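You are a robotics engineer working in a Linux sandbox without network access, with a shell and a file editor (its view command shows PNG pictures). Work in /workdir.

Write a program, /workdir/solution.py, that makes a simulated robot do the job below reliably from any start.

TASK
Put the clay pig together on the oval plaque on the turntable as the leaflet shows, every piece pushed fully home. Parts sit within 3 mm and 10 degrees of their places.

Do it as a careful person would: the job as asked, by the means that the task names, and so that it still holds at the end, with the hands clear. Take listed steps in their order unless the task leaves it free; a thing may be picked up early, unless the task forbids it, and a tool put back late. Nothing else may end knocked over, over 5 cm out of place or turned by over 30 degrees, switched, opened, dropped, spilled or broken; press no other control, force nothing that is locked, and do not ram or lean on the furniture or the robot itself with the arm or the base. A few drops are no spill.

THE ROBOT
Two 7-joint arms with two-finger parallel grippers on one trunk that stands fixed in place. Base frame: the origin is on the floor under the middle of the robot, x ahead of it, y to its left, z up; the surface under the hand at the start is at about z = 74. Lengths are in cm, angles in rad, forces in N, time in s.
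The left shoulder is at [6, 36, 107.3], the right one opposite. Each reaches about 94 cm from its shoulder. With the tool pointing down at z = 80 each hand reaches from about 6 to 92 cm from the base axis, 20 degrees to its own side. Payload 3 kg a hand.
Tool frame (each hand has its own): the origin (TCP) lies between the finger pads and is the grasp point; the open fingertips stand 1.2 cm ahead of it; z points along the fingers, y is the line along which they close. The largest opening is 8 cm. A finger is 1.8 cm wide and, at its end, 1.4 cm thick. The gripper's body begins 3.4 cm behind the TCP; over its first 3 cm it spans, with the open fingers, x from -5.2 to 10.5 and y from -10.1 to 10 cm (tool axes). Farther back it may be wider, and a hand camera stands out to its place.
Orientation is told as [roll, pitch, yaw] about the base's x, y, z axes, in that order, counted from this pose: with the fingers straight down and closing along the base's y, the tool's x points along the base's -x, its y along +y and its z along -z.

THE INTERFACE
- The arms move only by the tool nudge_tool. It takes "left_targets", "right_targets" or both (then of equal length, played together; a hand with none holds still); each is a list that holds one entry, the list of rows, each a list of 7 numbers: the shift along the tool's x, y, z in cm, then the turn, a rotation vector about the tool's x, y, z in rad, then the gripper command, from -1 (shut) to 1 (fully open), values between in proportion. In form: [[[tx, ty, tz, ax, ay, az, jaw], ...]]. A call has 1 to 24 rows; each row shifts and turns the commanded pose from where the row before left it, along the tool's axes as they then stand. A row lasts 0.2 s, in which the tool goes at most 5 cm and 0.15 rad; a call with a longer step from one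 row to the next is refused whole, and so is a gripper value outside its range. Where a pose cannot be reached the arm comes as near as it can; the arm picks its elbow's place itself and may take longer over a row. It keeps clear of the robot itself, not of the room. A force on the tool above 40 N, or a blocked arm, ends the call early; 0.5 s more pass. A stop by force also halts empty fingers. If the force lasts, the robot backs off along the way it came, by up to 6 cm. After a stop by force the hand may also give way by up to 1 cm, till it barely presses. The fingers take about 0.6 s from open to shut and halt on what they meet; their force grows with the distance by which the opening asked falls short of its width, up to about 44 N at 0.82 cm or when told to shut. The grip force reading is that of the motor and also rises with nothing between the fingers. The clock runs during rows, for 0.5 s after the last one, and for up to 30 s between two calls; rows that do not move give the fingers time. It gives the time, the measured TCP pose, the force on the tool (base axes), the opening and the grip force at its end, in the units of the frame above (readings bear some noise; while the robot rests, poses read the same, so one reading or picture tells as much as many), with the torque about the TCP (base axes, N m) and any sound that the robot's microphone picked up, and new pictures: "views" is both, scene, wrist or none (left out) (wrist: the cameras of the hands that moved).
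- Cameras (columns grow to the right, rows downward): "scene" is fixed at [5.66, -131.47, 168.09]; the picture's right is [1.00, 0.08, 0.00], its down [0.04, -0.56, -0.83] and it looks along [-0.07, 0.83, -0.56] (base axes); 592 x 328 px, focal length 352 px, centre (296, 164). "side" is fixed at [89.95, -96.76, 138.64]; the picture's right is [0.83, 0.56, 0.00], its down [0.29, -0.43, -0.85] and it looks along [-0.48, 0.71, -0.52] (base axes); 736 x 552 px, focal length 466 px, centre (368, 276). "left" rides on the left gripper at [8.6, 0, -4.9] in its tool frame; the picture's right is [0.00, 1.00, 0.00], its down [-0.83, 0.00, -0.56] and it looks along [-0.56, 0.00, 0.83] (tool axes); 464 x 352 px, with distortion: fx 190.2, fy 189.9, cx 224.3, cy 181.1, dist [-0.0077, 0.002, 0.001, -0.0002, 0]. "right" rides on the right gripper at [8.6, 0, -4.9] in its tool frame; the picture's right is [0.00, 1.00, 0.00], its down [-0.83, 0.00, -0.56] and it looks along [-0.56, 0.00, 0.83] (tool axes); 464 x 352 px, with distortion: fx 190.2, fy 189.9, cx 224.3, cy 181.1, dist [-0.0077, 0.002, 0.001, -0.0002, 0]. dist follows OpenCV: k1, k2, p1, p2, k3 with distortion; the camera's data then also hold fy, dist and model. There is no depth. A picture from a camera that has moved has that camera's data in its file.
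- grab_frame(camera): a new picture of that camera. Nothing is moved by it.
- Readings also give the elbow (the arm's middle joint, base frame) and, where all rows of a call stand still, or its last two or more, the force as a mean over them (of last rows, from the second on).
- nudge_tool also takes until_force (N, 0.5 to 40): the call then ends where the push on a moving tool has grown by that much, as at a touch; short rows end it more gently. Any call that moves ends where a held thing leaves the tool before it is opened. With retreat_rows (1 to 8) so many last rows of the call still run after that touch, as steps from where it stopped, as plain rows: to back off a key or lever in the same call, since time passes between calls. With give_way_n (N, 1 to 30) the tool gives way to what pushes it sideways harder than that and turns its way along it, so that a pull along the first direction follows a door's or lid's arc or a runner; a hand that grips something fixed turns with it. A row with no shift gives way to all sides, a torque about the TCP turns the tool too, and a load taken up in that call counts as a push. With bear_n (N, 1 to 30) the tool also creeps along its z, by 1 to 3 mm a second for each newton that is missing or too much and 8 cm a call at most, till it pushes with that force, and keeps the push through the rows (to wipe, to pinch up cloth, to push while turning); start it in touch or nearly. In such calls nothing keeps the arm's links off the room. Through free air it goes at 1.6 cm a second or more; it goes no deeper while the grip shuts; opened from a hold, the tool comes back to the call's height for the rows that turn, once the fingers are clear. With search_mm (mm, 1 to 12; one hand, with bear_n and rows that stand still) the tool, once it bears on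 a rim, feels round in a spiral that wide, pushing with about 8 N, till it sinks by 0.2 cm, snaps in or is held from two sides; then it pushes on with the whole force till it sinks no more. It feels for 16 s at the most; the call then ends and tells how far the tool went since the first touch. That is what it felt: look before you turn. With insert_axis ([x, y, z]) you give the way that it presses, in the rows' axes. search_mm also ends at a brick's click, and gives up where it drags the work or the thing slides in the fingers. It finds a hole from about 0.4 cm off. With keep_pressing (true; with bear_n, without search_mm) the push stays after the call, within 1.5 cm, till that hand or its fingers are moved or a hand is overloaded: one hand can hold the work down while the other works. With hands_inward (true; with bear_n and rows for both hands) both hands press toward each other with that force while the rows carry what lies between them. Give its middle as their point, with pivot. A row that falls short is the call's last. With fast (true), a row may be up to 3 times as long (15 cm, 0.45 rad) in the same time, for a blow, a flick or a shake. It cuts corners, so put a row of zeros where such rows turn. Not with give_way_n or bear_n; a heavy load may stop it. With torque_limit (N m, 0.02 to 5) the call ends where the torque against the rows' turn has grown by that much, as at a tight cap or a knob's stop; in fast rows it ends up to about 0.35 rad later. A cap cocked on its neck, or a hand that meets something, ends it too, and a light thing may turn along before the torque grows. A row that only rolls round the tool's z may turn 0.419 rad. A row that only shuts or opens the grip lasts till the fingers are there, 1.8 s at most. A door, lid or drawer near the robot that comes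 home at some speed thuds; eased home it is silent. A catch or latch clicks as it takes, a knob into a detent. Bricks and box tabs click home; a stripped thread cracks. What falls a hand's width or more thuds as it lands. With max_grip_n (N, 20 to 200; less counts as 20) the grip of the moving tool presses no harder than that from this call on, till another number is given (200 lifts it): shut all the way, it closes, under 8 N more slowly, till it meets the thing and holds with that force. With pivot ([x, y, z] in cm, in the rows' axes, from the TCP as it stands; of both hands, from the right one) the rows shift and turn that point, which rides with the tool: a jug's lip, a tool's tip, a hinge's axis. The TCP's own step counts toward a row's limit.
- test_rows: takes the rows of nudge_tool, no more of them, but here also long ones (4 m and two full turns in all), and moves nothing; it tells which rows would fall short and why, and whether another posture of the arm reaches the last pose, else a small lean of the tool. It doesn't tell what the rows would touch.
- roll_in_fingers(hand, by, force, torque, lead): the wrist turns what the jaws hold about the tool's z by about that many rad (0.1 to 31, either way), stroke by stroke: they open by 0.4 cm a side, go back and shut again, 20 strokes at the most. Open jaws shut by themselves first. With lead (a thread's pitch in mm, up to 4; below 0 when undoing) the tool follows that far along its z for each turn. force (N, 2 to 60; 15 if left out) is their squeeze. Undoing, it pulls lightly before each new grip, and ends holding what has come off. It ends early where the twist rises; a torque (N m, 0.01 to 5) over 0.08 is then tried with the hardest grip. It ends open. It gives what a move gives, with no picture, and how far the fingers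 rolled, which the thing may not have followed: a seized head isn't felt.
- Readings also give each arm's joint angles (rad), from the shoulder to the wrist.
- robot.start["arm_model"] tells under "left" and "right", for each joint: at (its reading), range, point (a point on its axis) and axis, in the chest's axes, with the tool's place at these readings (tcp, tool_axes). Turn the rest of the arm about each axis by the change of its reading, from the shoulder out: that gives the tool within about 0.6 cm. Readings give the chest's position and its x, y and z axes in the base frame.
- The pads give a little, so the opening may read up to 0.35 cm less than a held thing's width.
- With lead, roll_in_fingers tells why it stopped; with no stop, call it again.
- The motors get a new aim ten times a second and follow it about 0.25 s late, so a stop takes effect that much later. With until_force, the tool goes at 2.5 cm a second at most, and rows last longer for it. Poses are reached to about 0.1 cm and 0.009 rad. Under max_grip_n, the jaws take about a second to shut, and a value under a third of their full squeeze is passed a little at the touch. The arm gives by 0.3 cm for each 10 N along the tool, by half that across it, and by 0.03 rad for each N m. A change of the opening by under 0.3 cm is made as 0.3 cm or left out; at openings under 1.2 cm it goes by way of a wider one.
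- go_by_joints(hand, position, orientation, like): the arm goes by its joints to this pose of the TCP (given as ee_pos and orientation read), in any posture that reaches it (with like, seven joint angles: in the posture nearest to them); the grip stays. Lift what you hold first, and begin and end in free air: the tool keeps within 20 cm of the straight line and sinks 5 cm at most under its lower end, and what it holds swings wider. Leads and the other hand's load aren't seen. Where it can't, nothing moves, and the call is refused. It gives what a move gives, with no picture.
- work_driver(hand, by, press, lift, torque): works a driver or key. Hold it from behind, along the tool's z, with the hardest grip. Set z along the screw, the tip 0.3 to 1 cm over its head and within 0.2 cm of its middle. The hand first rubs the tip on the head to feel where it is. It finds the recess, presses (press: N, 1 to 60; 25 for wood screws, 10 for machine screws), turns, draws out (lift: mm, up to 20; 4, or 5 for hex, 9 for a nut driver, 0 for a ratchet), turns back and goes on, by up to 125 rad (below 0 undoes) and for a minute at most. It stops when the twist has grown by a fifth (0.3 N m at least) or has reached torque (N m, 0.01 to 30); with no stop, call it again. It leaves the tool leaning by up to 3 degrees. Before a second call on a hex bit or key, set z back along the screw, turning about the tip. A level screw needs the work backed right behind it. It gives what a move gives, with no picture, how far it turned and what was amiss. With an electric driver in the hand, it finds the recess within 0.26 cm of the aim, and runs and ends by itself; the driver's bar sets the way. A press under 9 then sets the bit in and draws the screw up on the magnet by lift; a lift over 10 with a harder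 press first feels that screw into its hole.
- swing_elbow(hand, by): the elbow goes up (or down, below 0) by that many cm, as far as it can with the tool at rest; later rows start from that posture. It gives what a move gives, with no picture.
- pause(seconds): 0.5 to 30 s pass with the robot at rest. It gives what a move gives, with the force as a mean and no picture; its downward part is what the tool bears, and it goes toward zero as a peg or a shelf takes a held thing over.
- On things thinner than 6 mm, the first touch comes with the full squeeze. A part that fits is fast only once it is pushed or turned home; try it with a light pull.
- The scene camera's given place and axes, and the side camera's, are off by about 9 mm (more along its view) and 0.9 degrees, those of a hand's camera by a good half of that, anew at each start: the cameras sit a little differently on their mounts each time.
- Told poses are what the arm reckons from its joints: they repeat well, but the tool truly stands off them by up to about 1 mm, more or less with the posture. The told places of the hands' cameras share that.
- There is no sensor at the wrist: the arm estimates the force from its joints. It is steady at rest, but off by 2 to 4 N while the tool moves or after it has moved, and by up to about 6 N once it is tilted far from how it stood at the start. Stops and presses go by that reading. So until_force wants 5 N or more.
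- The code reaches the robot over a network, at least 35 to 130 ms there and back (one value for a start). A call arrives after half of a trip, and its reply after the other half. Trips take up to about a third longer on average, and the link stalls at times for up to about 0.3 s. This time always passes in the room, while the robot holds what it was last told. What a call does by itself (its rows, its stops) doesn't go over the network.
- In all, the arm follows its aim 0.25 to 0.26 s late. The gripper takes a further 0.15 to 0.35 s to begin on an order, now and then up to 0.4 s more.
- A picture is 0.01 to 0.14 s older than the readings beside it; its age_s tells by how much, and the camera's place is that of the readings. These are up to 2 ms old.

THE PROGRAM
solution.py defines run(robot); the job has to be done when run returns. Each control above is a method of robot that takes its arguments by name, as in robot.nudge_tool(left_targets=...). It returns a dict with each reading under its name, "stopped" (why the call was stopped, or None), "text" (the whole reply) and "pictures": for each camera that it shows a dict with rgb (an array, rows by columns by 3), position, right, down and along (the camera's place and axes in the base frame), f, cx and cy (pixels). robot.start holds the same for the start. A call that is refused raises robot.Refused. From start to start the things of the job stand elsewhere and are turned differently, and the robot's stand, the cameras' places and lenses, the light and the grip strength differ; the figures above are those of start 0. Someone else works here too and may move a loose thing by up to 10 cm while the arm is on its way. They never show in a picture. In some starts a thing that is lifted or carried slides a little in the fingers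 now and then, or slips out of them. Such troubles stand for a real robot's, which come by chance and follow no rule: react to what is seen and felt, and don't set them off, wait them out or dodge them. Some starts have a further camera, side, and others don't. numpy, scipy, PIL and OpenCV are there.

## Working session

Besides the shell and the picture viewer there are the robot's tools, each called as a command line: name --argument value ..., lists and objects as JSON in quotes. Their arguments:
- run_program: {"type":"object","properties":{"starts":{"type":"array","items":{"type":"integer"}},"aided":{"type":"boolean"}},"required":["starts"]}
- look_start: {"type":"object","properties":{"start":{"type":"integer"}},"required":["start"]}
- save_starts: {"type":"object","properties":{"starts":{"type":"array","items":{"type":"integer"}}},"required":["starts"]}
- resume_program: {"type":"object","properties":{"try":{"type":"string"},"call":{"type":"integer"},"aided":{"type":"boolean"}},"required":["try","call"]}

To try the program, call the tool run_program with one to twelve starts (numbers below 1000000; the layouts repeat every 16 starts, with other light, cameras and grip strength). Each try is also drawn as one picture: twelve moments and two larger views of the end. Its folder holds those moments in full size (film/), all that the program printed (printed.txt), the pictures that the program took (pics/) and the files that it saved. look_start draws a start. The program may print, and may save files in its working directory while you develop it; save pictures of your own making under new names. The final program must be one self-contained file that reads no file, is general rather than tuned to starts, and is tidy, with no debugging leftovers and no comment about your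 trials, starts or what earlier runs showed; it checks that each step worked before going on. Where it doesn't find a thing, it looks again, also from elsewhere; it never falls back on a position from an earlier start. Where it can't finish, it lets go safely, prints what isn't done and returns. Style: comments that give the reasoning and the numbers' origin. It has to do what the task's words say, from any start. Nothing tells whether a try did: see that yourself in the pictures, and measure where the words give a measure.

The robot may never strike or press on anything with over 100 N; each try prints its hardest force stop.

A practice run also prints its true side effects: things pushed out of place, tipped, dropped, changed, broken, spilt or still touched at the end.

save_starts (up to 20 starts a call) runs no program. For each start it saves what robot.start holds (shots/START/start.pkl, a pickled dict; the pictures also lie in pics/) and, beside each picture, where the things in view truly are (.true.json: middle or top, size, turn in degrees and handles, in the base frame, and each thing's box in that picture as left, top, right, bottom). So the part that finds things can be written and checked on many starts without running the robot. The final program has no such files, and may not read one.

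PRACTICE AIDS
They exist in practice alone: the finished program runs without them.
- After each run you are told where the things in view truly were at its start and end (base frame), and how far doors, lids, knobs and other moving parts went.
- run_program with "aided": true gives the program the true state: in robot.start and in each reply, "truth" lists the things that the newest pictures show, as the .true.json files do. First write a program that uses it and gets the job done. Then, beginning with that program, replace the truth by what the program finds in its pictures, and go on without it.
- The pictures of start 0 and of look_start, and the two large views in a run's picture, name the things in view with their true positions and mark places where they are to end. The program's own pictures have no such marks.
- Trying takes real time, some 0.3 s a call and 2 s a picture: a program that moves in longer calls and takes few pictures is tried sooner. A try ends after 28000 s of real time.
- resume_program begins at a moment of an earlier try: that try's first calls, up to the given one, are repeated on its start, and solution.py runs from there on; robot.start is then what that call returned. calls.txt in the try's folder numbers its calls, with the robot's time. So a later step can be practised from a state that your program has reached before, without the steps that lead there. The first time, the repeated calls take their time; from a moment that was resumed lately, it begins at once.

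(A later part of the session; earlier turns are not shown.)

```bash
cd /workdir; cat src/g_rig.py
```

```text
# ----------------------------------------------------------------------------------------------
# Moving the arms
# ----------------------------------------------------------------------------------------------
MOST_ROWS, MOST_TURN = 24, 0.12     # of a call and of a row; the interface allows 0.15 rad
WIDEST = 8.0
PARKED = np.array([38.0, 33.0, 108.0])      # the left hand; the right one opposite
TUCKED = np.array([33.0, 56.0, 116.0])      # for when the other hand comes right across


class Setback(Exception):
    """A step did not go as planned; the job takes stock and tries again. Near is the place round
    which a part now has to be looked for."""

    def __init__(self, reason, near=None):
        super().__init__(reason)
        self.near = near


class NoWay(Setback):
    """The arm cannot get there; nothing has been touched."""


def other(hand):
    return HANDS[hand == "left"]


def hops(arm, a, b):
    """The move from posture a to b in pieces for which the robot has no cause to choose a way of its
    own: the tool leaves the straight line by half of what go_by_joints allows at the most."""
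    at = arm.tool(np.linspace(a, b, 9))[:, :3, 3]
    if (np.abs(b - a).max() < 1.8 and np.linalg.norm(at - np.linspace(at[0], at[-1], 9), axis=1).max() < 10
            and at[:, 2].min() > at[[0, -1], 2].min() - 2.5):
        return [b]
    return hops(arm, a, (a + b) / 2) + hops(arm, (a + b) / 2, b)


class Rig:
    """The two arms: their readings, their commanded poses and ways that touch nothing."""

    def __init__(self, robot):
        self.robot, self.read = robot, robot.start
        self.arms = {hand: Arm(hand, robot.start) for hand in HANDS}
        self.aim = {hand: self.tool(hand) for hand in HANDS}        # rows count from here
        self.opening = {hand: WIDEST for hand in HANDS}             # as last asked for
        self.load = {hand: None for hand in HANDS}                  # a thing, posed in the tool's frame
        self.trail = {hand: [] for hand in HANDS}                   # postures that lead back
        self.shunned = {hand: [] for hand in HANDS}                 # and those that could not be got to
        self.dice, self.room = np.random.default_rng(0), None

    def tool(self, hand):
        return pose(Rotation.from_euler("xyz", self.read[hand + "_orientation"]).as_matrix() @ TOOL_DOWN,
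                    self.read[hand + "_ee_pos"])

    def joints(self, hand):
        return np.array(self.read[hand + "_joint angles"])

    def gap(self, hand):
        return self.read[hand + "_finger_gap"]

    def force(self, hand):
        return np.array(self.read.get(hand + "_mean force", self.read[hand + "_force"]))

    def apart(self, hand, q, gap, other_q=None, other_gap=None):
        """For each of the postures q how far the arm stays from the other arm."""
        arm, second = self.arms[hand], self.arms[other(hand)]
        other_q = self.joints(other(hand)) if other_q is None else other_q
        other_gap = self.gap(other(hand)) if other_gap is None else other_gap
        mine, theirs = arm_balls(arm, q), arm_balls(second, other_q)
        to_tool, their_tool = inverse(arm.tool(q)), second.tool(other_q)
        return np.minimum.reduce([
            (np.linalg.norm(mine[:, :, None] - theirs, axis=-1) - BALL_RADII[:, None] - BALL_RADII).min((1, 2)),
            (outside_gripper(place(to_tool, theirs), gap) - BALL_RADII).min(1),
            (outside_gripper(place(inverse(their_tool), mine), other_gap) - BALL_RADII).min(1),
            outside_gripper(place(to_tool @ their_tool, gripper_skin(other_gap)), gap).min(1),
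            outside_gripper(place(inverse(to_tool @ their_tool), gripper_skin(gap)), other_gap).min(1)])

    def arm_clearance(self, hand, q):
        """How far the arm's links stay from the room and the trunk, and its forearm from its own gripper."""
        arm = self.arms[hand]
        balls, tools = arm_balls(arm, q), arm.tool(q)
        own = outside_gripper(place(inverse(tools), balls[:, :8]), WIDEST) - BALL_RADII[:8] + 1
        x, y, z = np.moveaxis(np.concatenate([balls[:, 6:], place(tools, PALM_SKIN[::9])], 1), -1, 0)
        trunk = np.maximum(np.hypot(x - arm.shoulder[0], np.abs(y) - abs(arm.shoulder[1])), z - arm.shoulder[2])
        trunk[:, :len(BALL_RADII) - 6] -= BALL_RADII[6:]
        mast = np.hypot(balls[..., 0] - MAST_X, balls[..., 1]) - BALL_RADII
        return np.minimum.reduce([self.room.ball_clearance(balls, BALL_RADII), own.min(1),
                                  trunk.min(1) - SHOULDER_RADIUS, mast.min(1) - MAST_RADIUS]
                                 + [20 * (np.abs(q - shunned).max(1) - 0.25) for shunned in self.shunned[hand]])

    def clearance(self, hand, q):
        """The same for arm, gripper and load. A load stays over the table, in case that it slips."""
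        tools, load = self.arms[hand].tool(q), self.load[hand]
        out = [self.room.clearance(tools, self.gap(hand)), self.arm_clearance(hand, q) + 1,
               self.apart(hand, q, self.gap(hand))]
        if load is not None:
            out += [self.room.ball_clearance(place(tools @ load.T, skin(load)[::5]), 0),
                    self.room.inside_table(tools[:, :3, 3]) / 3]
        return np.minimum.reduce(out)

    def postures(self, hand, T, near=None):
        """The postures for a tool pose in which the arm is clear of the room, best first."""
        arm = self.arms[hand]
        q = arm.postures(T)
        near = self.joints(hand) if near is None else near
        if not len(q):
            return q
        room = self.arm_clearance(hand, q)
        order = np.argsort(arm.awkwardness(q) + 0.04 * np.sum((q - near) ** 2, 1) + 0.6 * np.exp(-np.abs(room)))
        return q[order[room[order] > 0]]

    def way(self, hand, goal):
        """Postures on a free way to the goal, straight in the joints between them; None without one.
        The ways that are tried lead by poses drawn back from, or lifted over, the two ends, and by
        those that the arm came by."""
        arm, start = self.arms[hand], self.joints(hand)
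        least = np.minimum(1.8, self.clearance(hand, np.array([start, goal])) - 0.25)

        def free(a, b):
            travel = np.linalg.norm(np.diff(arm.tool(np.linspace(a, b, 9))[:, :3, 3], axis=0), axis=1).sum()
            q = np.linspace(a, b, int((travel + 14 * np.abs(b - a).max()) / 2.0) + 3)[1:-1]
            # Next to an end that is itself near to something, the way may be as near.
            need = np.minimum.reduce([low + 0.5 * np.abs(q - end).max(1) / 0.15 for low, end in zip(least, (start, goal))]
                                     + [np.full(len(q), 1.6)])
            return all(np.all(self.clearance(hand, q[i::4]) > need[i::4]) for i in range(min(4, len(q))))

        if free(start, goal):
            return [goal]
        nodes = [start, goal] + self.trail[hand][-4:]
        for end in (start, goal):
            T = arm.tool(end)
            for by in (8 * EZ - 4 * T[:3, 2], (108 - T[2, 3]) * EZ, 14 * EZ + 12 * arm.side * EY - 8 * EX):
                q = arm.postures(shifted(T, by))
                nodes += list(q[np.argsort(np.sum((q - end) ** 2, 1))[:1]])
        for roll in (start[6], goal[6]):
            nodes.append(np.r_[0, -0.35, 0, 2.25, 0, 1.2, roll])
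        verdicts, worst = {(0, 1): False}, arm.awkwardness(np.array([start, goal])).max() + 1.5
        for _ in range(4):
            cost = np.abs(np.array(nodes)[:, None] - nodes).max(-1) + 0.5
            while True:
                for (i, j), verdict in verdicts.items():
                    cost[i, j] = cost[j, i] = cost[i, j] if verdict else np.inf
                length, before = shortest_path(cost, indices=0, return_predecessors=True)
                if np.isinf(length[1]):
                    break
                chain = [1]
                while chain[0]:
                    chain.insert(0, before[chain[0]])
                for link in zip(chain, chain[1:]):
                    if link not in verdicts:
                        verdicts[link] = free(nodes[link[0]], nodes[link[1]])
                    if not verdicts[link]:
                        break
                else:
                    return [nodes[i] for i in chain[1:]]
            # No luck so far: some postures at random near those that are known.
            more = np.array(nodes)[self.dice.integers(len(nodes), size=80)] + self.dice.normal(0, 0.25, (80, 7))
            more = more[np.all((more > arm.low + JOINT_MARGIN) & (more < arm.high - JOINT_MARGIN), 1)
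                        & (arm.awkwardness(more) < worst)]
            nodes += list(more[self.clearance(hand, more) > 1.8][:6]) if len(more) else []
        return None

    def go(self, hand, T, q=None):
        """Takes the tool to the pose T by a free way, in the posture q or else the best one."""
        arm, choice = self.arms[hand], self.postures(hand, T) if q is None else q[None]
        choice = choice[self.apart(hand, choice, self.gap(hand)) > 0.5] if len(choice) else choice
        way = self.way(hand, choice[0]) if len(choice) else None
        if way is None:
            raise NoWay("there is no free way")
        for node in way:
            self.trail[hand].append(self.joints(hand))
            for hop in hops(arm, self.joints(hand), node):
                self.hop(hand, T if np.allclose(hop, way[-1]) else arm.tool(hop), hop)

    def approach(self, hand, reach):
        """Goes to where a planned reach begins. If that fails, the next plan will be another one."""
        second = other(hand)
        self.park(second)
        if self.apart(hand, reach.run, reach.opening).min() < 6:
            aside = min(TUCKED[1], self.room.centre[1] + WALL_Y - 14) if second == "left" else -TUCKED[1]
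            self.go(second, pose(TOOL_DOWN, (TUCKED[0], aside, TUCKED[2])))
        try:
            self.go(hand, reach.entry, reach.q)
        except NoWay:
            self.shunned[hand].append(reach.q)
            raise

    def park(self, hand, other_first=True):
        """Takes the hand up and back to its own side, out of the other one's way."""
        at, (x, y, z) = PARKED * [1, self.arms[hand].side, 1], self.tool(hand)[:3, 3]
        if x < at[0] + 1 and y / at[1] > 0.97 and z > at[2] - 1 and turn_between(self.tool(hand), TOOL_DOWN) < 0.1:
            return
        try:
            self.go(hand, pose(TOOL_DOWN, at))
        except NoWay:
            if not other_first or self.load[other(hand)]:
                raise
            self.park(other(hand), False)
            self.go(hand, pose(TOOL_DOWN, at))

    def hop(self, hand, T, q):
        angles = Rotation.from_matrix(T[:3, :3] @ TOOL_DOWN).as_euler("xyz")
        try:
            self.read = self.robot.go_by_joints(hand=hand, position=T[:3, 3].tolist(),
                                                orientation=angles.tolist(), like=q.tolist())
        except self.robot.Refused as refusal:
            self.shunned[hand].append(q)
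            raise NoWay(f"the robot refused a move: {refusal}")
        self.aim[hand] = self.tool(hand) if self.read["stopped"] else T
        if self.read["stopped"]:
            raise Setback(self.read["stopped"])

    def play(self, hand, rows, end, **options):
        """One call of rows, after which the commanded pose is end unless the call was stopped."""
        rows = np.c_[rows, np.full(len(rows), self.opening[hand] / 4 - 1)]
        self.read = self.robot.nudge_tool(**{hand + "_targets": [rows.tolist()]}, **options)
        self.aim[hand] = self.tool(hand) if self.read["stopped"] or "bear_n" in options else end
        return not self.read["stopped"]

    def glide(self, hand, *poses, pace=2.5, **options):
        """Straight moves through the poses, pace cm to a row. Tells whether they ran to their end."""
        run = [self.aim[hand]]
        for T in poses:
            count = max(np.linalg.norm(T[:3, 3] - run[-1][:3, 3]) / pace, turn_between(run[-1], T) / MOST_TURN)
            run += list(blend(run[-1], T, np.linspace(0, 1, int(count) + 2)[1:]))
        for i in range(0, len(run) - 1, MOST_ROWS):
            some = np.array(run[i:i + MOST_ROWS + 1])
            steps = inverse(some[:-1]) @ some[1:]
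            if not self.play(hand, np.c_[steps[:, :3, 3], turn_vector(steps[:, :3, :3])], some[-1], **options):
                return False
        return True

    def stand(self, hand, rows=1, **options):
        return self.play(hand, np.zeros((rows, 6)), self.aim[hand], **options)

    def jaws(self, hand, opening, **options):
        self.opening[hand] = float(np.clip(opening, 0, WIDEST))
        self.stand(hand, **options)
```

```bash
cd /workdir; cat src/h_plan.py
```

```text
# ----------------------------------------------------------------------------------------------
# Choosing grips
# ----------------------------------------------------------------------------------------------
PAD_MIDDLE = 0.35           # along the tool's z: a pad runs from 0.5 cm behind the TCP to the tip
SLACKS = (1.6, 0.7)         # how much wider than a part the fingers open: with room, and without
PUSH_OPENING = 5.0          # two fingers that far apart push the plate without spinning it
PUSH_PLAY = 0.6             # between them and its rim as they come down
STAND_OFF = 2.0             # from a seat's entry to the first touch
LET_GO = 0.8                # and how much wider to let go of it


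@dataclass
class Reach:
    """A tool pose, the pose from which a straight move leads there, and the posture at that one."""
    T: np.ndarray
    entry: np.ndarray
    q: np.ndarray
    opening: float
    run: np.ndarray         # the postures on the way in
    cost: float


def grip_styles(upright, contacts, leans):
    """Grips from tool axes [azimuth] and the points midway between the two contacts. A style is a
    lean about the closing line and the spot on the pads that meets the contacts. Returns the tool's
    poses [style, azimuth] and a cost to each style that grows as the spot nears the pad's edge."""
    spots = [(0, PAD_MIDDLE), (0, 0.62), (0, 0.8), (0.3, 0.62), (-0.3, 0.62), (0.52, 0.82), (-0.52, 0.82)]
    lean, u, w = np.array([(a * DEG, *spot) for a in leans for spot in spots]).T
    rot = upright @ about(1, lean)[:, None]
    tools = pose(rot, contacts - (rot @ np.c_[u, 0 * u, w][:, None, :, None])[..., 0])
    edge = np.minimum(0.9 - np.abs(u), 1.2 - w)
    return tools, (4 * (0.85 - edge) + 0.5 * np.abs(lean) + np.abs(u))[:, None]


def square_grips(kind):
    """Grips for fitting a part, in its own frame: the fingers close across its axis, at its waist.
    Returns the tool's poses [style, azimuth], the width at each azimuth and the costs."""
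    size = KINDS[kind]
    azimuths = np.arange(0, 360, 10 if size.width == size.depth else 90) * DEG      # an oval only square
    leans = np.arange(-60, 61, 7.5) if size.width > 5 else np.arange(-172.5, 181, 7.5)
    tools, cost = grip_styles(about(2, azimuths + np.pi / 2) @ TOOL_DOWN, size.waist * EZ, leans)
    if size.stroke == DOWEL:        # 4.5 mm farther out it holds less well, but the fingers clear the pig better
        tools, cost = np.r_[tools, shifted(tools, 0.45 * EZ)], np.r_[cost, cost + 2]
    widths = np.hypot(size.width * np.cos(azimuths), size.depth * np.sin(azimuths))
    return tools, widths, cost + (widths > size.width + 0.1) * 2.0


def carrying_grips(part):
    """Grips that only have to carry a part, in the base frame: any two opposite spots of its clay, or
    of the whole of it, will do if the line between them is within the pads' friction (25 degrees)."""
    azimuth, slope = grid(np.arange(0, 360, 10), [0, -20, 20]).T * DEG
    upright = np.tile(about(2, azimuth + np.arctan2(part.T[1, 2], part.T[0, 2])) @ about(0, slope) @ TOOL_DOWN, (2, 1, 1))
    closing, ends = upright[:, :, 1], []
    whole = place(part.T, np.concatenate([solid.points for solid in part.solids]))
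    for sign in (1, -1):
        along = sign * closing @ whole.T
        along[:len(slope), len(part.solids[0].points):] = -np.inf
        weights = np.exp((along - along.max(1, keepdims=True)) / 0.02)
        ends.append(weights @ whole / weights.sum(1, keepdims=True))
    skew = angle_between(ends[0] - ends[1], closing)
    keep = skew < 25 * DEG
    keep[len(slope):] &= np.linalg.norm(np.subtract(*np.split(ends[0] - ends[1], 2)), axis=1) > 0.1
    first, second = ends[0][keep], ends[1][keep]
    tools, cost = grip_styles(upright[keep], (first + second) / 2, np.arange(-45, 46, 9))
    widths = np.ceil(np.sum((first - second) * closing[keep], 1) * 10) / 10
    # Taken end to end, a part tends to swing round till it lies across the fingers.
    cost = cost + 12 * skew[keep] + 3 * np.abs(np.tile(slope, 2)[keep]) + 2.5 * (widths - widths.min())
    for end in (first, second):
        x, _, z = np.moveaxis((inverse(tools) @ np.c_[end, np.ones(len(end))][..., None])[..., :3, 0], -1, 0)
        cost[(np.abs(x) > 0.8) | (z > 1.05) | (z < -0.4)] = np.inf
    for column, width in enumerate(widths):         # nor may the dowel be in the fingers' way
        cost[clearance_to(part, tools[:, column], width + 0.3) < 0, column] = np.inf
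    return tools, widths, cost


def tightness(clearance):
    """The cost of passing that near to something."""
    return np.where(clearance > 0.05, 4 * np.exp(-np.maximum(clearance, 0) / 0.35), np.inf)


def clearances(room, tools, gaps, but=()):
    """Room.clearance for a table of poses with an opening to each column."""
    out = np.zeros(tools.shape[:2])
    for gap in np.unique(gaps.round(2)):
        columns = gaps.round(2) == gap
        some = tools[:, columns].reshape(-1, 4, 4)
        rough = room.distance(place(some, gripper_skin(gap)[::23])).min(1)
        rough[rough > 0] = room.clearance(some[rough > 0], gap, but, floor=0)
        out[:, columns] = rough.reshape(len(tools), -1)
    return out


def posture_costs(arm, tools, wanted):
    """How awkward the best posture is for each of the wanted poses; infinite for the rest."""
    out = np.full(wanted.shape, np.inf)
    for index in zip(*np.nonzero(wanted)):
        q = arm.postures(tools[index], 40)
        if len(q):
            out[index] = arm.awkwardness(q).min()
    return out


def find_reach(rig, hand, T, ways, opening, but=()):
    """The best way in to the pose T, of the given shifts from it; None if none is free."""
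    arm, shares = rig.arms[hand], np.array([1, 0.7, 0.4, 0.2, 0])[:, None]
    lines = [pose(T[:3, :3], T[:3, 3] + shares * by) for by in ways]
    room = np.array([rig.room.clearance(line, opening, but) for line in lines])
    costs = tightness(room).mean(1) + tightness(room[:, 0] - 0.6)
    for i in np.argsort(costs)[:np.isfinite(costs).sum()]:
        choice = rig.postures(hand, lines[i][0])
        for q in choice[::max(1, len(choice) // 8)][:5]:
            run = arm.follow(q, lines[i])
            if run is not None and rig.arm_clearance(hand, run).min() > 0:
                return Reach(T, lines[i][0], q, opening, run, costs[i] + arm.awkwardness(run).max())
    return None


def ways_from_table(T):
    """Up, back along the fingers, between these two, or along the pads."""
    back, along = -T[:3, 2], T[:3, 0]
    return [5.5 * unit(by) for by in (EZ, back, EZ + back, back + 0.5 * along, back - 0.5 * along) if unit(by)[2] > 0.4]


def pick_costs(room, part, tools, widths):
    """For a table of grips on a part that lies in the room: their costs, and how wide to open."""
    by_slack = np.array([tightness(clearances(room, tools, widths + slack, [part])) + 0.8 * i
                         for i, slack in enumerate(SLACKS)])
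    # As they close, the fingers must not catch on the edge of the board or the block, which are loose.
    for column, width in enumerate(widths):
        tips = gripper_skin(width)[:2 * len(FINGER_SKIN)]
        by_slack[:, room.distance(place(tools[:, column], tips[tips[:, 2] > 0])).min(1) < 0.05, column] = np.inf
    return by_slack.min(0), np.minimum(widths + np.take(SLACKS, by_slack.argmin(0)), WIDEST)


@dataclass
class Plan:
    hand: str
    part: Thing
    pick: Reach
    seat: Reach
    width: float
    cost: float


def plan_move(rig, part, goal, hands=HANDS):
    """The cheapest way to pick the part up and set it down at the goal with one grip, or None."""
    size, room = KINDS[part.kind], rig.room
    grips, widths, grip_cost = square_grips(part.kind)
    picks, seats = part.T @ grips, goal @ grips
    seat_cost = tightness(clearances(room, seats, widths + LET_GO, [part]))
    pick_cost, openings = pick_costs(room, part, picks, widths)
    pick_cost += grip_cost
    # From one azimuth at the pick, the part's symmetry leads to these at the seat.
    count = len(widths)
    offsets = np.arange(0, count, count // (size.turns or count))
    partners = (np.arange(count)[:, None] + offsets) % count
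    seat_wanted = np.isfinite(seat_cost) & np.isfinite(pick_cost)[:, partners].any(2)
    pick_wanted = np.isfinite(pick_cost) & np.isfinite(seat_cost)[:, partners].any(2)
    options = []
    for hand in hands:
        first = pick_cost + posture_costs(rig.arms[hand], picks, pick_wanted)
        second = seat_cost + posture_costs(rig.arms[hand], seats, seat_wanted)
        total = first[:, :, None] + second[:, partners]
        options += [(total[s, a, k], hand, s, a, partners[a, k]) for s, a, k in np.argwhere(np.isfinite(total))]
    best, picked, seated = None, {}, {}
    for rough, hand, s, a, b in sorted(options):
        if best is not None and (rough > best.cost or len(picked) + len(seated) > 40):
            break
        if (hand, s, a) not in picked:
            picked[hand, s, a] = find_reach(rig, hand, picks[s, a], ways_from_table(picks[s, a]), openings[s, a], [part])
        if picked[hand, s, a] and (hand, s, b) not in seated:
            seated[hand, s, b] = find_reach(rig, hand, seats[s, b], [(size.stroke + STAND_OFF) * goal[:3, 2]],
                                            widths[b] + LET_GO, [part])
        pick, seat = picked[hand, s, a], seated.get((hand, s, b))
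        if pick and seat:
            cost = max(rough, pick.cost + seat.cost + pick_cost[s, a] + seat_cost[s, b])
            if best is None or cost < best.cost:
                best = Plan(hand, part, pick, seat, widths[a], cost)
    return best


def plan_seat(rig, hand, goal):
    """The best way to the goal for the part that the hand holds, as it now lies in the fingers."""
    load, opening = rig.load[hand], rig.gap(hand) + LET_GO
    size, ways = KINDS[load.kind], []
    tools = (goal @ pose(about(2, np.linspace(0, 2 * np.pi, size.turns or 36, endpoint=False))) @ inverse(load.T))[None]
    costs = tightness(clearances(rig.room, tools, np.full(tools.shape[1], opening)))
    costs = (costs + posture_costs(rig.arms[hand], tools, np.isfinite(costs)) + 0.3 * turn_between(tools, rig.tool(hand)))[0]
    for i in np.argsort(costs)[:np.isfinite(costs).sum()]:
        reach = find_reach(rig, hand, tools[0, i], [(size.stroke + STAND_OFF) * goal[:3, 2]], opening)
        ways += [(reach.cost + costs[i], reach)] if reach else []
        if len(ways) > 3:
            break
    return min(ways, key=lambda way: way[0])[1] if ways else None


def unhandiness(kind, rot):
    """How far parts with these axes are from lying in the handiest way; an ear also has to lie flat."""
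    size = KINDS[kind]
    off = np.abs(np.arccos(np.clip(rot[..., 2, 2], -1, 1)) - size.tilts[0] * DEG)
    return off + (size.width > size.depth) * np.abs(np.arcsin(np.clip(rot[..., 2, 0], -1, 1)))


def free_spots(room, part):
    """Level places on the table, the board or the block with room all round, and their costs."""
    spots = grid(np.arange(TABLE_FRONT + 9, TABLE_BACK - 9, 2.0), np.arange(TABLE_END + 9, 44, 2.0), [0])
    spots[:, :2] += room.centre
    spots[:, 2] = room.floor(spots)
    spots = spots[(room.floor(spots, 4) == room.floor(spots, -4)) & (room.distance(spots + 6 * EZ) > 4.5)]
    gaps = [room.beyond_plate(spots - share * room.way_back()) - 2 for share in (0, 0.5, 1)]
    gaps += [np.linalg.norm(spots - middle(thing), axis=1) - thing.solids[0].radius
             for thing in room.loose if thing is not part]
    gap = np.min(gaps, 0) - part.solids[0].radius
    return spots[gap > 2], (6 * np.exp(-gap / 3) + np.linalg.norm(spots - middle(part), axis=1) / 15)[gap > 2]


def settled(room, kind, T):
    """A part that is let go in the pose T, once it has tipped into its handiest way of lying."""
    level, centre = unit(np.cross(EZ, T[:3, 2]) + 1e-6 * EX), SHAPES[kind][0].middle
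    rot = turn(level * (KINDS[kind].tilts[0] * DEG - angle_between(T[:3, 2], EZ))) @ T[:3, :3]
    part = thing_at(kind, pose(rot, place(T, centre) - rot @ centre))
    part.T[2, 3] += room.floor(middle(part)) - place(part.T, skin(part))[:, 2].min()
    return part


def find_rest(rig, hand, part, held, rot, opening, goal=None):
    """A way to put down the part, which has the pose held in the tool's frame, on a free spot, with
    the tool's axes rot but turned about the vertical; if it can be, so that it can go on to the goal."""
    room = rig.room
    spots, costs = free_spots(room, part)
    spots, costs = spots[np.argsort(costs)[:60:3]], np.sort(costs)[:60:3]
    rots = about(2, np.arange(0, 360, 30) * DEG) @ rot
    points = place(pose(rots) @ held, skin(part))
    tools = pose(rots, spots[:, None] - np.c_[points.mean(1)[:, :2], points[..., 2].min(1)])
    costs = costs[:, None] + tightness(clearances(room, tools, np.full(len(rots), opening), [part]))
    costs += posture_costs(rig.arms[hand], tools, np.isfinite(costs))
    first, lies = None, part.T
    for i in np.argsort(costs.min(0))[:np.isfinite(costs).any(0).sum()] if len(spots) else ():
        reach = find_reach(rig, hand, tools[costs[:, i].argmin(), i], [5 * EZ], opening, [part])
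        if reach and goal is not None and unhandiness(part.kind, rot @ held[:3, :3]) < 40 * DEG:
            part.T = settled(room, part.kind, reach.T @ held).T
            first, reach, part.T = first or reach, plan_move(rig, part, goal) and reach, lies
        if reach:
            return reach
    return first


def tippings(kind, tools, held, opening):
    """For grips on a part, which has the poses held in the tools' frames: the tools' axes after the
    turn about the closing line that best lays it on a top, and how unhandy it then is."""
    leans = np.arange(-99, 100, 4.5) * DEG
    rot = tools[:, None, :3, :3] @ about(1, leans)
    points = np.concatenate([solid.points for solid in SHAPES[kind]])[::3]
    lowest = (rot[..., 2, :] @ np.swapaxes(place(held, points), 1, 2)).min(-1)
    room = (rot[..., 2, :] @ gripper_skin(opening).T).min(-1) - lowest
    cost = np.where(room > 0.12, unhandiness(kind, rot @ held[:, None, :3, :3]) + 0.05 * np.abs(leans), np.inf)
    return rot[np.arange(len(rot)), cost.argmin(1)], cost.min(1)


def plan_shift(rig, part, goal=None):
    """A way to move the part to a free spot, turned as far toward its handiest way of lying as the
    hand can turn without touching the top; None if there is none."""
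    tools, widths, grip_cost = carrying_grips(part)
    costs, openings = pick_costs(rig.room, part, tools, widths)
    options = np.argwhere(np.isfinite(costs + grip_cost))
    costs, helds = (costs + grip_cost)[tuple(options.T)], inverse(tools[tuple(options.T)]) @ part.T
    rots = np.zeros((len(options), 3, 3))
    for some in np.array_split(np.arange(len(options)), len(options) // 100 + 1) if len(options) else ():
        rots[some], unhandy = tippings(part.kind, tools[tuple(options[some].T)], helds[some], widths.max() + LET_GO)
        costs[some] += 12 * unhandy
    hands = sorted(HANDS, key=lambda hand: np.linalg.norm(rig.arms[hand].shoulder - middle(part)))
    tries = 0
    for i in np.argsort(costs)[:min(600, np.isfinite(costs).sum())]:
        s, a = options[i]
        for hand in hands:
            if tries < 6 and len(rig.postures(hand, tools[s, a])):
                pick = find_reach(rig, hand, tools[s, a], ways_from_table(tools[s, a]), openings[s, a], [part])
                rest = pick and find_rest(rig, hand, part, helds[i], rots[i], widths[a] + LET_GO, goal)
                tries += bool(pick)
                if rest:
                    return Plan(hand, part, pick, rest, widths[a], costs[i])
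    return None


def plan_push(rig, by):
    """A push on the plate's rim that slides the turntable by that much: the hand and its reach.
    None if there is none, or if something stands in the turntable's way."""
    room, pushes, steps = rig.room, [], np.linspace(0.25, 1, 4)[:, None] * by
    points = np.concatenate([place(thing.T, skin(thing)) for thing in room.loose + [room.block]])
    under = (PLATE_RADIUS - FOOT_RADIUS) * (points[:, 2] < PLATE_Z - PLATE_THICKNESS - 0.3)
    if (room.beyond_plate(points - steps[:, None]) + under).min() < 1:
        return None
    for hand, half_turn, lean in itertools.product(HANDS, (0, np.pi), (0, -13, 13, -26, 26)):
        rot = about(2, np.arctan2(by[1], by[0])) @ about(1, lean * DEG) @ about(2, half_turn) @ TOOL_DOWN
        line = pose(rot, room.turntable.T[:3, 3] - 0.4 * EZ - np.arange(14, 19, 0.1)[:, None] * unit(by))
        T = line[np.argmax(room.clearance(line, PUSH_OPENING) > PUSH_PLAY - 0.2)]
        reach, tools = find_reach(rig, hand, T, [4 * EZ], PUSH_OPENING), pose(rot, T[:3, 3] + steps)
        run = reach and rig.arms[hand].follow(reach.run[-1], tools)
        gaps = []
        for tool, q, part_way in zip(tools, run, steps) if run is not None else ():
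            room.slide_turntable(part_way)
            gaps += [room.clearance(tool[None], PUSH_OPENING)[0], rig.arm_clearance(hand, q[None])[0]]
            room.slide_turntable(-part_way)
        if gaps and min(gaps) > 0.2:
            pushes.append((reach.cost + abs(lean) / 15, hand, reach))
    return min(pushes, key=lambda push: push[0])[1:] if pushes else None


def plan_slide(rig, part):
    """The plate overhangs the board, and the palm cannot get down beside it. This finds a short slide of
    the turntable that frees the part, leaves its foot on the board and can be undone."""
    room, options = rig.room, []
    slides = grid([-7.5, -4, 0, 4, 7.5], [-14, -10, -7, -4, 0, 4, 7, 10, 14], [0]) + room.way_back()
    for by in sorted(slides, key=np.linalg.norm):
        length = np.linalg.norm(by)
        if options and length > options[0][2] + 3:
            break
        if length < 2 or by @ (middle(part) - room.turntable.T[:3, 3]) > 0 or not plan_push(rig, by):
            continue
        room.slide_turntable(by)
        loose, room.loose = room.loose, [part]
        plan = plan_shift(rig, part)
        room.loose = [thing for thing in loose if thing is not part]
        if plan and (np.linalg.norm(room.way_back()) < 2 or plan_push(rig, room.way_back())):
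            options.append((plan.cost + 2 * plan.pick.cost + length / 2, by, length))
        room.loose = loose
        room.slide_turntable(-by)
    return min(options, key=lambda option: option[0])[1] if options else None
```

```bash
cd /workdir; cat src/i_scene.py src/j_eyes.py
```

```text
# ----------------------------------------------------------------------------------------------
# Finding the furniture
# ----------------------------------------------------------------------------------------------
WOOD_RATIOS = np.array([0.23, 0.0, -0.37])      # log of R, G and B over G on the table top


def table_tones(view):
    """The colours of the wood that lies in front of the robot."""
    pixels = view.project(grid(np.arange(45, 75.0), np.arange(-50, 50.0), [TABLE_Z]))
    rgb = view.sample(pixels[view.holds(pixels)])
    return rgb[(tones(rgb)[1] > 0.33) & (rgb[:, 0] < 245)]


def white_balance(view):
    """Gains that take the camera's colour cast away, by giving the table its known colour."""
    shades = np.log(table_tones(view) + 6)
    return np.exp(WOOD_RATIOS - np.median(shades - shades[:, 1:2], 0))


def best_pose(views, maps, poses, points, weights):
    """Of the poses, the one that lays the points with positive weights where the maps (-1 to 1, and
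    0 where nothing can be told) are high and the others where they are low, and its score."""
    score = np.zeros(len(poses))
    for view, evidence in zip(views, maps):
        for i in range(0, len(poses), 2000):
            pixels = view.project(points, poses[i:i + 2000].astype(np.float32))
            score[i:i + 2000] += (view.sample(pixels, evidence) * view.holds(pixels)) @ weights
    return poses[score.argmax()], score.max() / np.abs(weights).sum()


def evidence_of(view, colour, hidden=()):
    likeness = looks_like(colour, *tones(view.rgb))
    return np.where(view.covered(hidden), 0, 2 * likeness - 1).astype(np.float32)


def level_poses(xs, ys, z, yaws=(0,)):
    x, y, yaw = grid(xs, ys, yaws).T
    return pose(about(2, yaw), np.c_[x, y, np.full(len(x), z)])


def find_turntable(views):
    """A white disc with wood all round it."""
    rings = lathe([(0, 7), (0, PLATE_RADIUS - 1), (0, PLATE_RADIUS + 1), (0, PLATE_RADIUS + 2.5)], sides=20)
    return best_pose(views, [evidence_of(view, "white") for view in views],
                     level_poses(np.arange(35, 90, 0.7), np.arange(-35, 35, 0.7), PLATE_Z),
                     rings, np.repeat([1, 1, -1, -1], 20))


def find_leaflet(views, turntable):
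    """A sheet that leans back behind the turntable, told by its lower edge and corners."""
    half, slope = LEAFLET_SIZE[0] / 2, about(1, np.pi / 2 - LEAFLET_SLOPE)
    points = [np.r_[grid([0], np.linspace(-half + 2, half - 2, 14), [d]),
                    grid([0], [d - half, half - d], np.arange(2, 14, 2))] for d in (0.8, -0.8)]
    x, y = turntable.T[:2, 3]
    poses = level_poses(x + np.arange(15, 32, 0.6), y + np.arange(-20, 25, 0.8), TABLE_Z + 0.4,
                        np.arange(-18, 19, 3) * DEG) @ pose(slope)
    return best_pose(views, [evidence_of(view, "paper", [turntable]) for view in views], poses,
                     np.concatenate(points), np.repeat([1, -1], len(points[0])))


def find_block(views, turntable):
    """A square of wood that is lighter than the table."""
    maps = []
    for view in views:
        light, warmth, _ = tones(view.rgb)
        likeness = step((light - np.median(tones(table_tones(view))[0]) - 0.22) / 0.06) * step((warmth - 0.2) / 0.05)
        maps.append(np.where(view.covered([turntable]), 0, 2 * likeness - 1).astype(np.float32))
    ring = grid(*[np.linspace(-1, 1, 5)] * 2, [0])
    ring = ring[np.abs(ring).max(1) == 1]
    x, y = turntable.T[:2, 3]
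    poses = level_poses(x + np.arange(-10, 10), y + np.r_[-40:-20, 21:41], BLOCK_Z, np.arange(-45, 45, 5) * DEG)
    return best_pose(views, maps, poses, np.r_[ring * (BLOCK_HALF - 0.9), ring * (BLOCK_HALF + 0.9)],
                     np.repeat([1, -1], len(ring)))


def find_plaque(views, turntable):
    """The plaque is nearly as white as the plate, so it is told by its wooden rod and pegs."""
    points = np.r_[grid([0], [ROD_AT], np.linspace(PLAQUE_TOP + 0.5, ROD_TOP - 0.5, 4)),
                   [(*at, PLAQUE_TOP + z) for at in PEGS["trotter"] + PEGS["apple"] for z in (0.4, 0.9)]]
    maps = [cv2.GaussianBlur(cv2.dilate(evidence_of(view, "wood"), np.ones((3, 3))), (0, 0), 1.5) for view in views]
    x, y = turntable.T[:2, 3]
    steps = np.arange(-6, 6.1, 0.35)
    return best_pose(views, maps, level_poses(x + steps, y + steps, PLATE_Z, np.arange(0, 360, 4) * DEG),
                     points, np.ones(len(points)))
# ----------------------------------------------------------------------------------------------
# Choosing where to look from
# ----------------------------------------------------------------------------------------------
FINGER_ROW = 0.3            # the fingers reach up to this slope under the picture's middle
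LOW_PITCHES = (-62, -45, -28, -10, 8)     # of the tool, for views from 4 to 74 degrees over the level
MOUNT_BELIEF = belief(0.35, 0.006)      # the cameras sit some 5 mm and half a degree off


class Eyes:
    """The two hand cameras. Their poses are reckoned from the tools' readings, so that an error in
    those is the same in what is seen and in where the hand then goes."""

    def __init__(self, rig):
        self.rig, self.mounts, self.balances, self.first = rig, {}, {}, []
        for hand in HANDS:
            picture = rig.read["pictures"].get(hand) or rig.robot.grab_frame(camera=hand)["pictures"][hand]
            axes = np.array([picture["right"], picture["down"], picture["along"]], float).T
            told = pose(Rotation.from_matrix(axes).as_matrix(), picture["position"])
            self.mounts[hand] = inverse(rig.tool(hand)) @ told
            self.balances[hand] = white_balance(View(picture, hand, told))
            self.first.append(self.view(hand, picture))

    def view(self, hand, picture):
        rig = self.rig
        view = View(picture, hand, rig.tool(hand) @ self.mounts[hand], self.balances[hand])
        view.tool = rig.tool(hand)
        view.screens = gripper_at(view.tool, rig.gap(hand), "palm") + gripper_at(rig.tool(other(hand)), rig.gap(other(hand)))
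        return view

    def take(self, hand):
        return self.view(hand, self.rig.robot.grab_frame(camera=hand)["pictures"][hand])

    def calibrate(self, views, things, beliefs, others, reaches):
        fit(things, views, others, beliefs, reaches, MOUNT_BELIEF)
        self.mounts.update({view.hand: inverse(view.tool) @ view.T for view in views})

    def sharpness(self, cameras, points, normals=None):
        """For cameras and points [camera, point]: what a picture tells of the point's place, as a
        3 x 3 matrix in (pixels / cm) squared; zero where the point is out of the picture. A point
        with a normal lies on a face, and only shows from that side."""
        lens = self.first[0]
        seen = place(inverse(cameras), points)
        slope = seen[..., :2] / np.maximum(seen[..., 2:], 0.1)
        inside = lens.holds(slope * lens.focal + lens.centre, 14) & (slope[..., 1] < FINGER_ROW)
        rays = points - cameras[:, None, :3, 3]
        weight, rays = inside * lens.focal[0] ** 2 / np.sum(rays ** 2, -1), unit(rays)
        if normals is None:
            # Parts on the table hide each other in a flat view, so only views over 40 degrees count fully.
            weight *= np.where(points[:, 2] < PLATE_Z, np.clip((-rays[..., 2] - 0.5) / 0.2, 0, 1), 1)
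        else:
            weight *= np.clip((-np.sum(rays * normals, -1) - 0.6) / 0.2, 0, 1)
        return weight[..., None, None] * (np.eye(3) - rays[..., None] * rays[..., None, :])

    def study(self, hand, points, views, distances, enough, but=(), normals=None, foci=None, most=8, floor=0,
              pitches=(-28, -10, 8, 24), busy=()):
        """Adds pictures to views, taken from about that far, till the points have been seen well
        and from different sides: till the log of the determinant of their sharpness is enough.
        The things in but do not hide them; the other arm will take the postures in busy."""
        rig, mount, second = self.rig, self.mounts[hand], other(hand)
        screens = [thing for thing in rig.room.furniture() + rig.room.things() if thing not in but]
        foci = points.mean(0, keepdims=True) if foci is None else foci
        yaw, pitch, side, distance = grid(np.arange(0, 360, 30), pitches, [0, -27, 27][:3 if len(foci) < 3 else 1], distances).T
        rot = about(2, yaw * DEG) @ about(1, pitch * DEG) @ TOOL_DOWN
        # The focus lies 24 degrees off the fingers' direction: in the middle of the free picture.
        sight = about(1, -24 * DEG) @ about(0, side * DEG) @ EZ * distance[:, None] + mount[:3, 3]
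        tools = pose(rot, foci[:, None] - (rot @ sight[..., None])[..., 0]).reshape(-1, 4, 4)
        tools = tools[place(tools, gripper_skin(WIDEST)[::7])[..., 2].min(1) > floor]
        offers, postures = self.sharpness(tools @ mount, points, normals), {}
        known = np.tile(np.eye(3), (len(points), 1, 1))
        for view in views:
            known += self.sharpness(view.T[None], points, normals)[0] * unhidden(view.T, points, screens)[:, None, None]
        if len(busy):
            # The other hand's camera sees what that hand works on, so this one should look across its sight.
            worker = rig.arms[second].tool(busy[-1])
            rays = unit(points - (worker @ self.mounts[second])[:3, 3])
            known += 1000 * (np.eye(3) - rays[..., None] * rays[..., None, :])
            screens += gripper_at(worker, rig.gap(second))

        def worth(information):
            return np.minimum(np.linalg.slogdet(information)[1], enough).mean(-1)

        def posture(T):
            q = rig.postures(hand, T) if rig.room.clearance(T[None], rig.gap(hand))[0] > 1.5 else []
            for theirs in busy:
                q = q[rig.apart(hand, q, rig.gap(hand), theirs, rig.gap(second) + LET_GO) > 1.5] if len(q) else q
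            return q[0] if len(q) and rig.arms[hand].awkwardness(q[0]) < 3 else None

        while most:
            here = rig.tool(hand)
            trouble = np.linalg.norm(tools[:, :3, 3] - here[:3, 3], axis=1) / 150 + turn_between(tools, here) / 6
            trouble = 1 + trouble * (0.25 if len(busy) else 1)
            gains = worth(known + offers) - worth(known)
            while True:             # only the most promising poses are checked for free sight and reach
                i = np.argmax(gains / trouble)
                if gains[i] < (0.06 if len(foci) > 1 else 0.3):
                    return
                if i in postures:
                    break
                offers[i] *= unhidden(tools[i] @ mount, points, screens)[:, None, None]
                postures[i] = posture(tools[i]) if offers[i].any() else None
                gains[i] = (postures[i] is not None) * (worth(known + offers[i]) - worth(known))
                offers[i] *= postures[i] is not None
            with contextlib.suppress(NoWay):
                rig.go(hand, tools[i], postures[i])
                views.append(self.take(hand))
                known, most = known + offers[i], most - 1
            offers[i] = 0
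```

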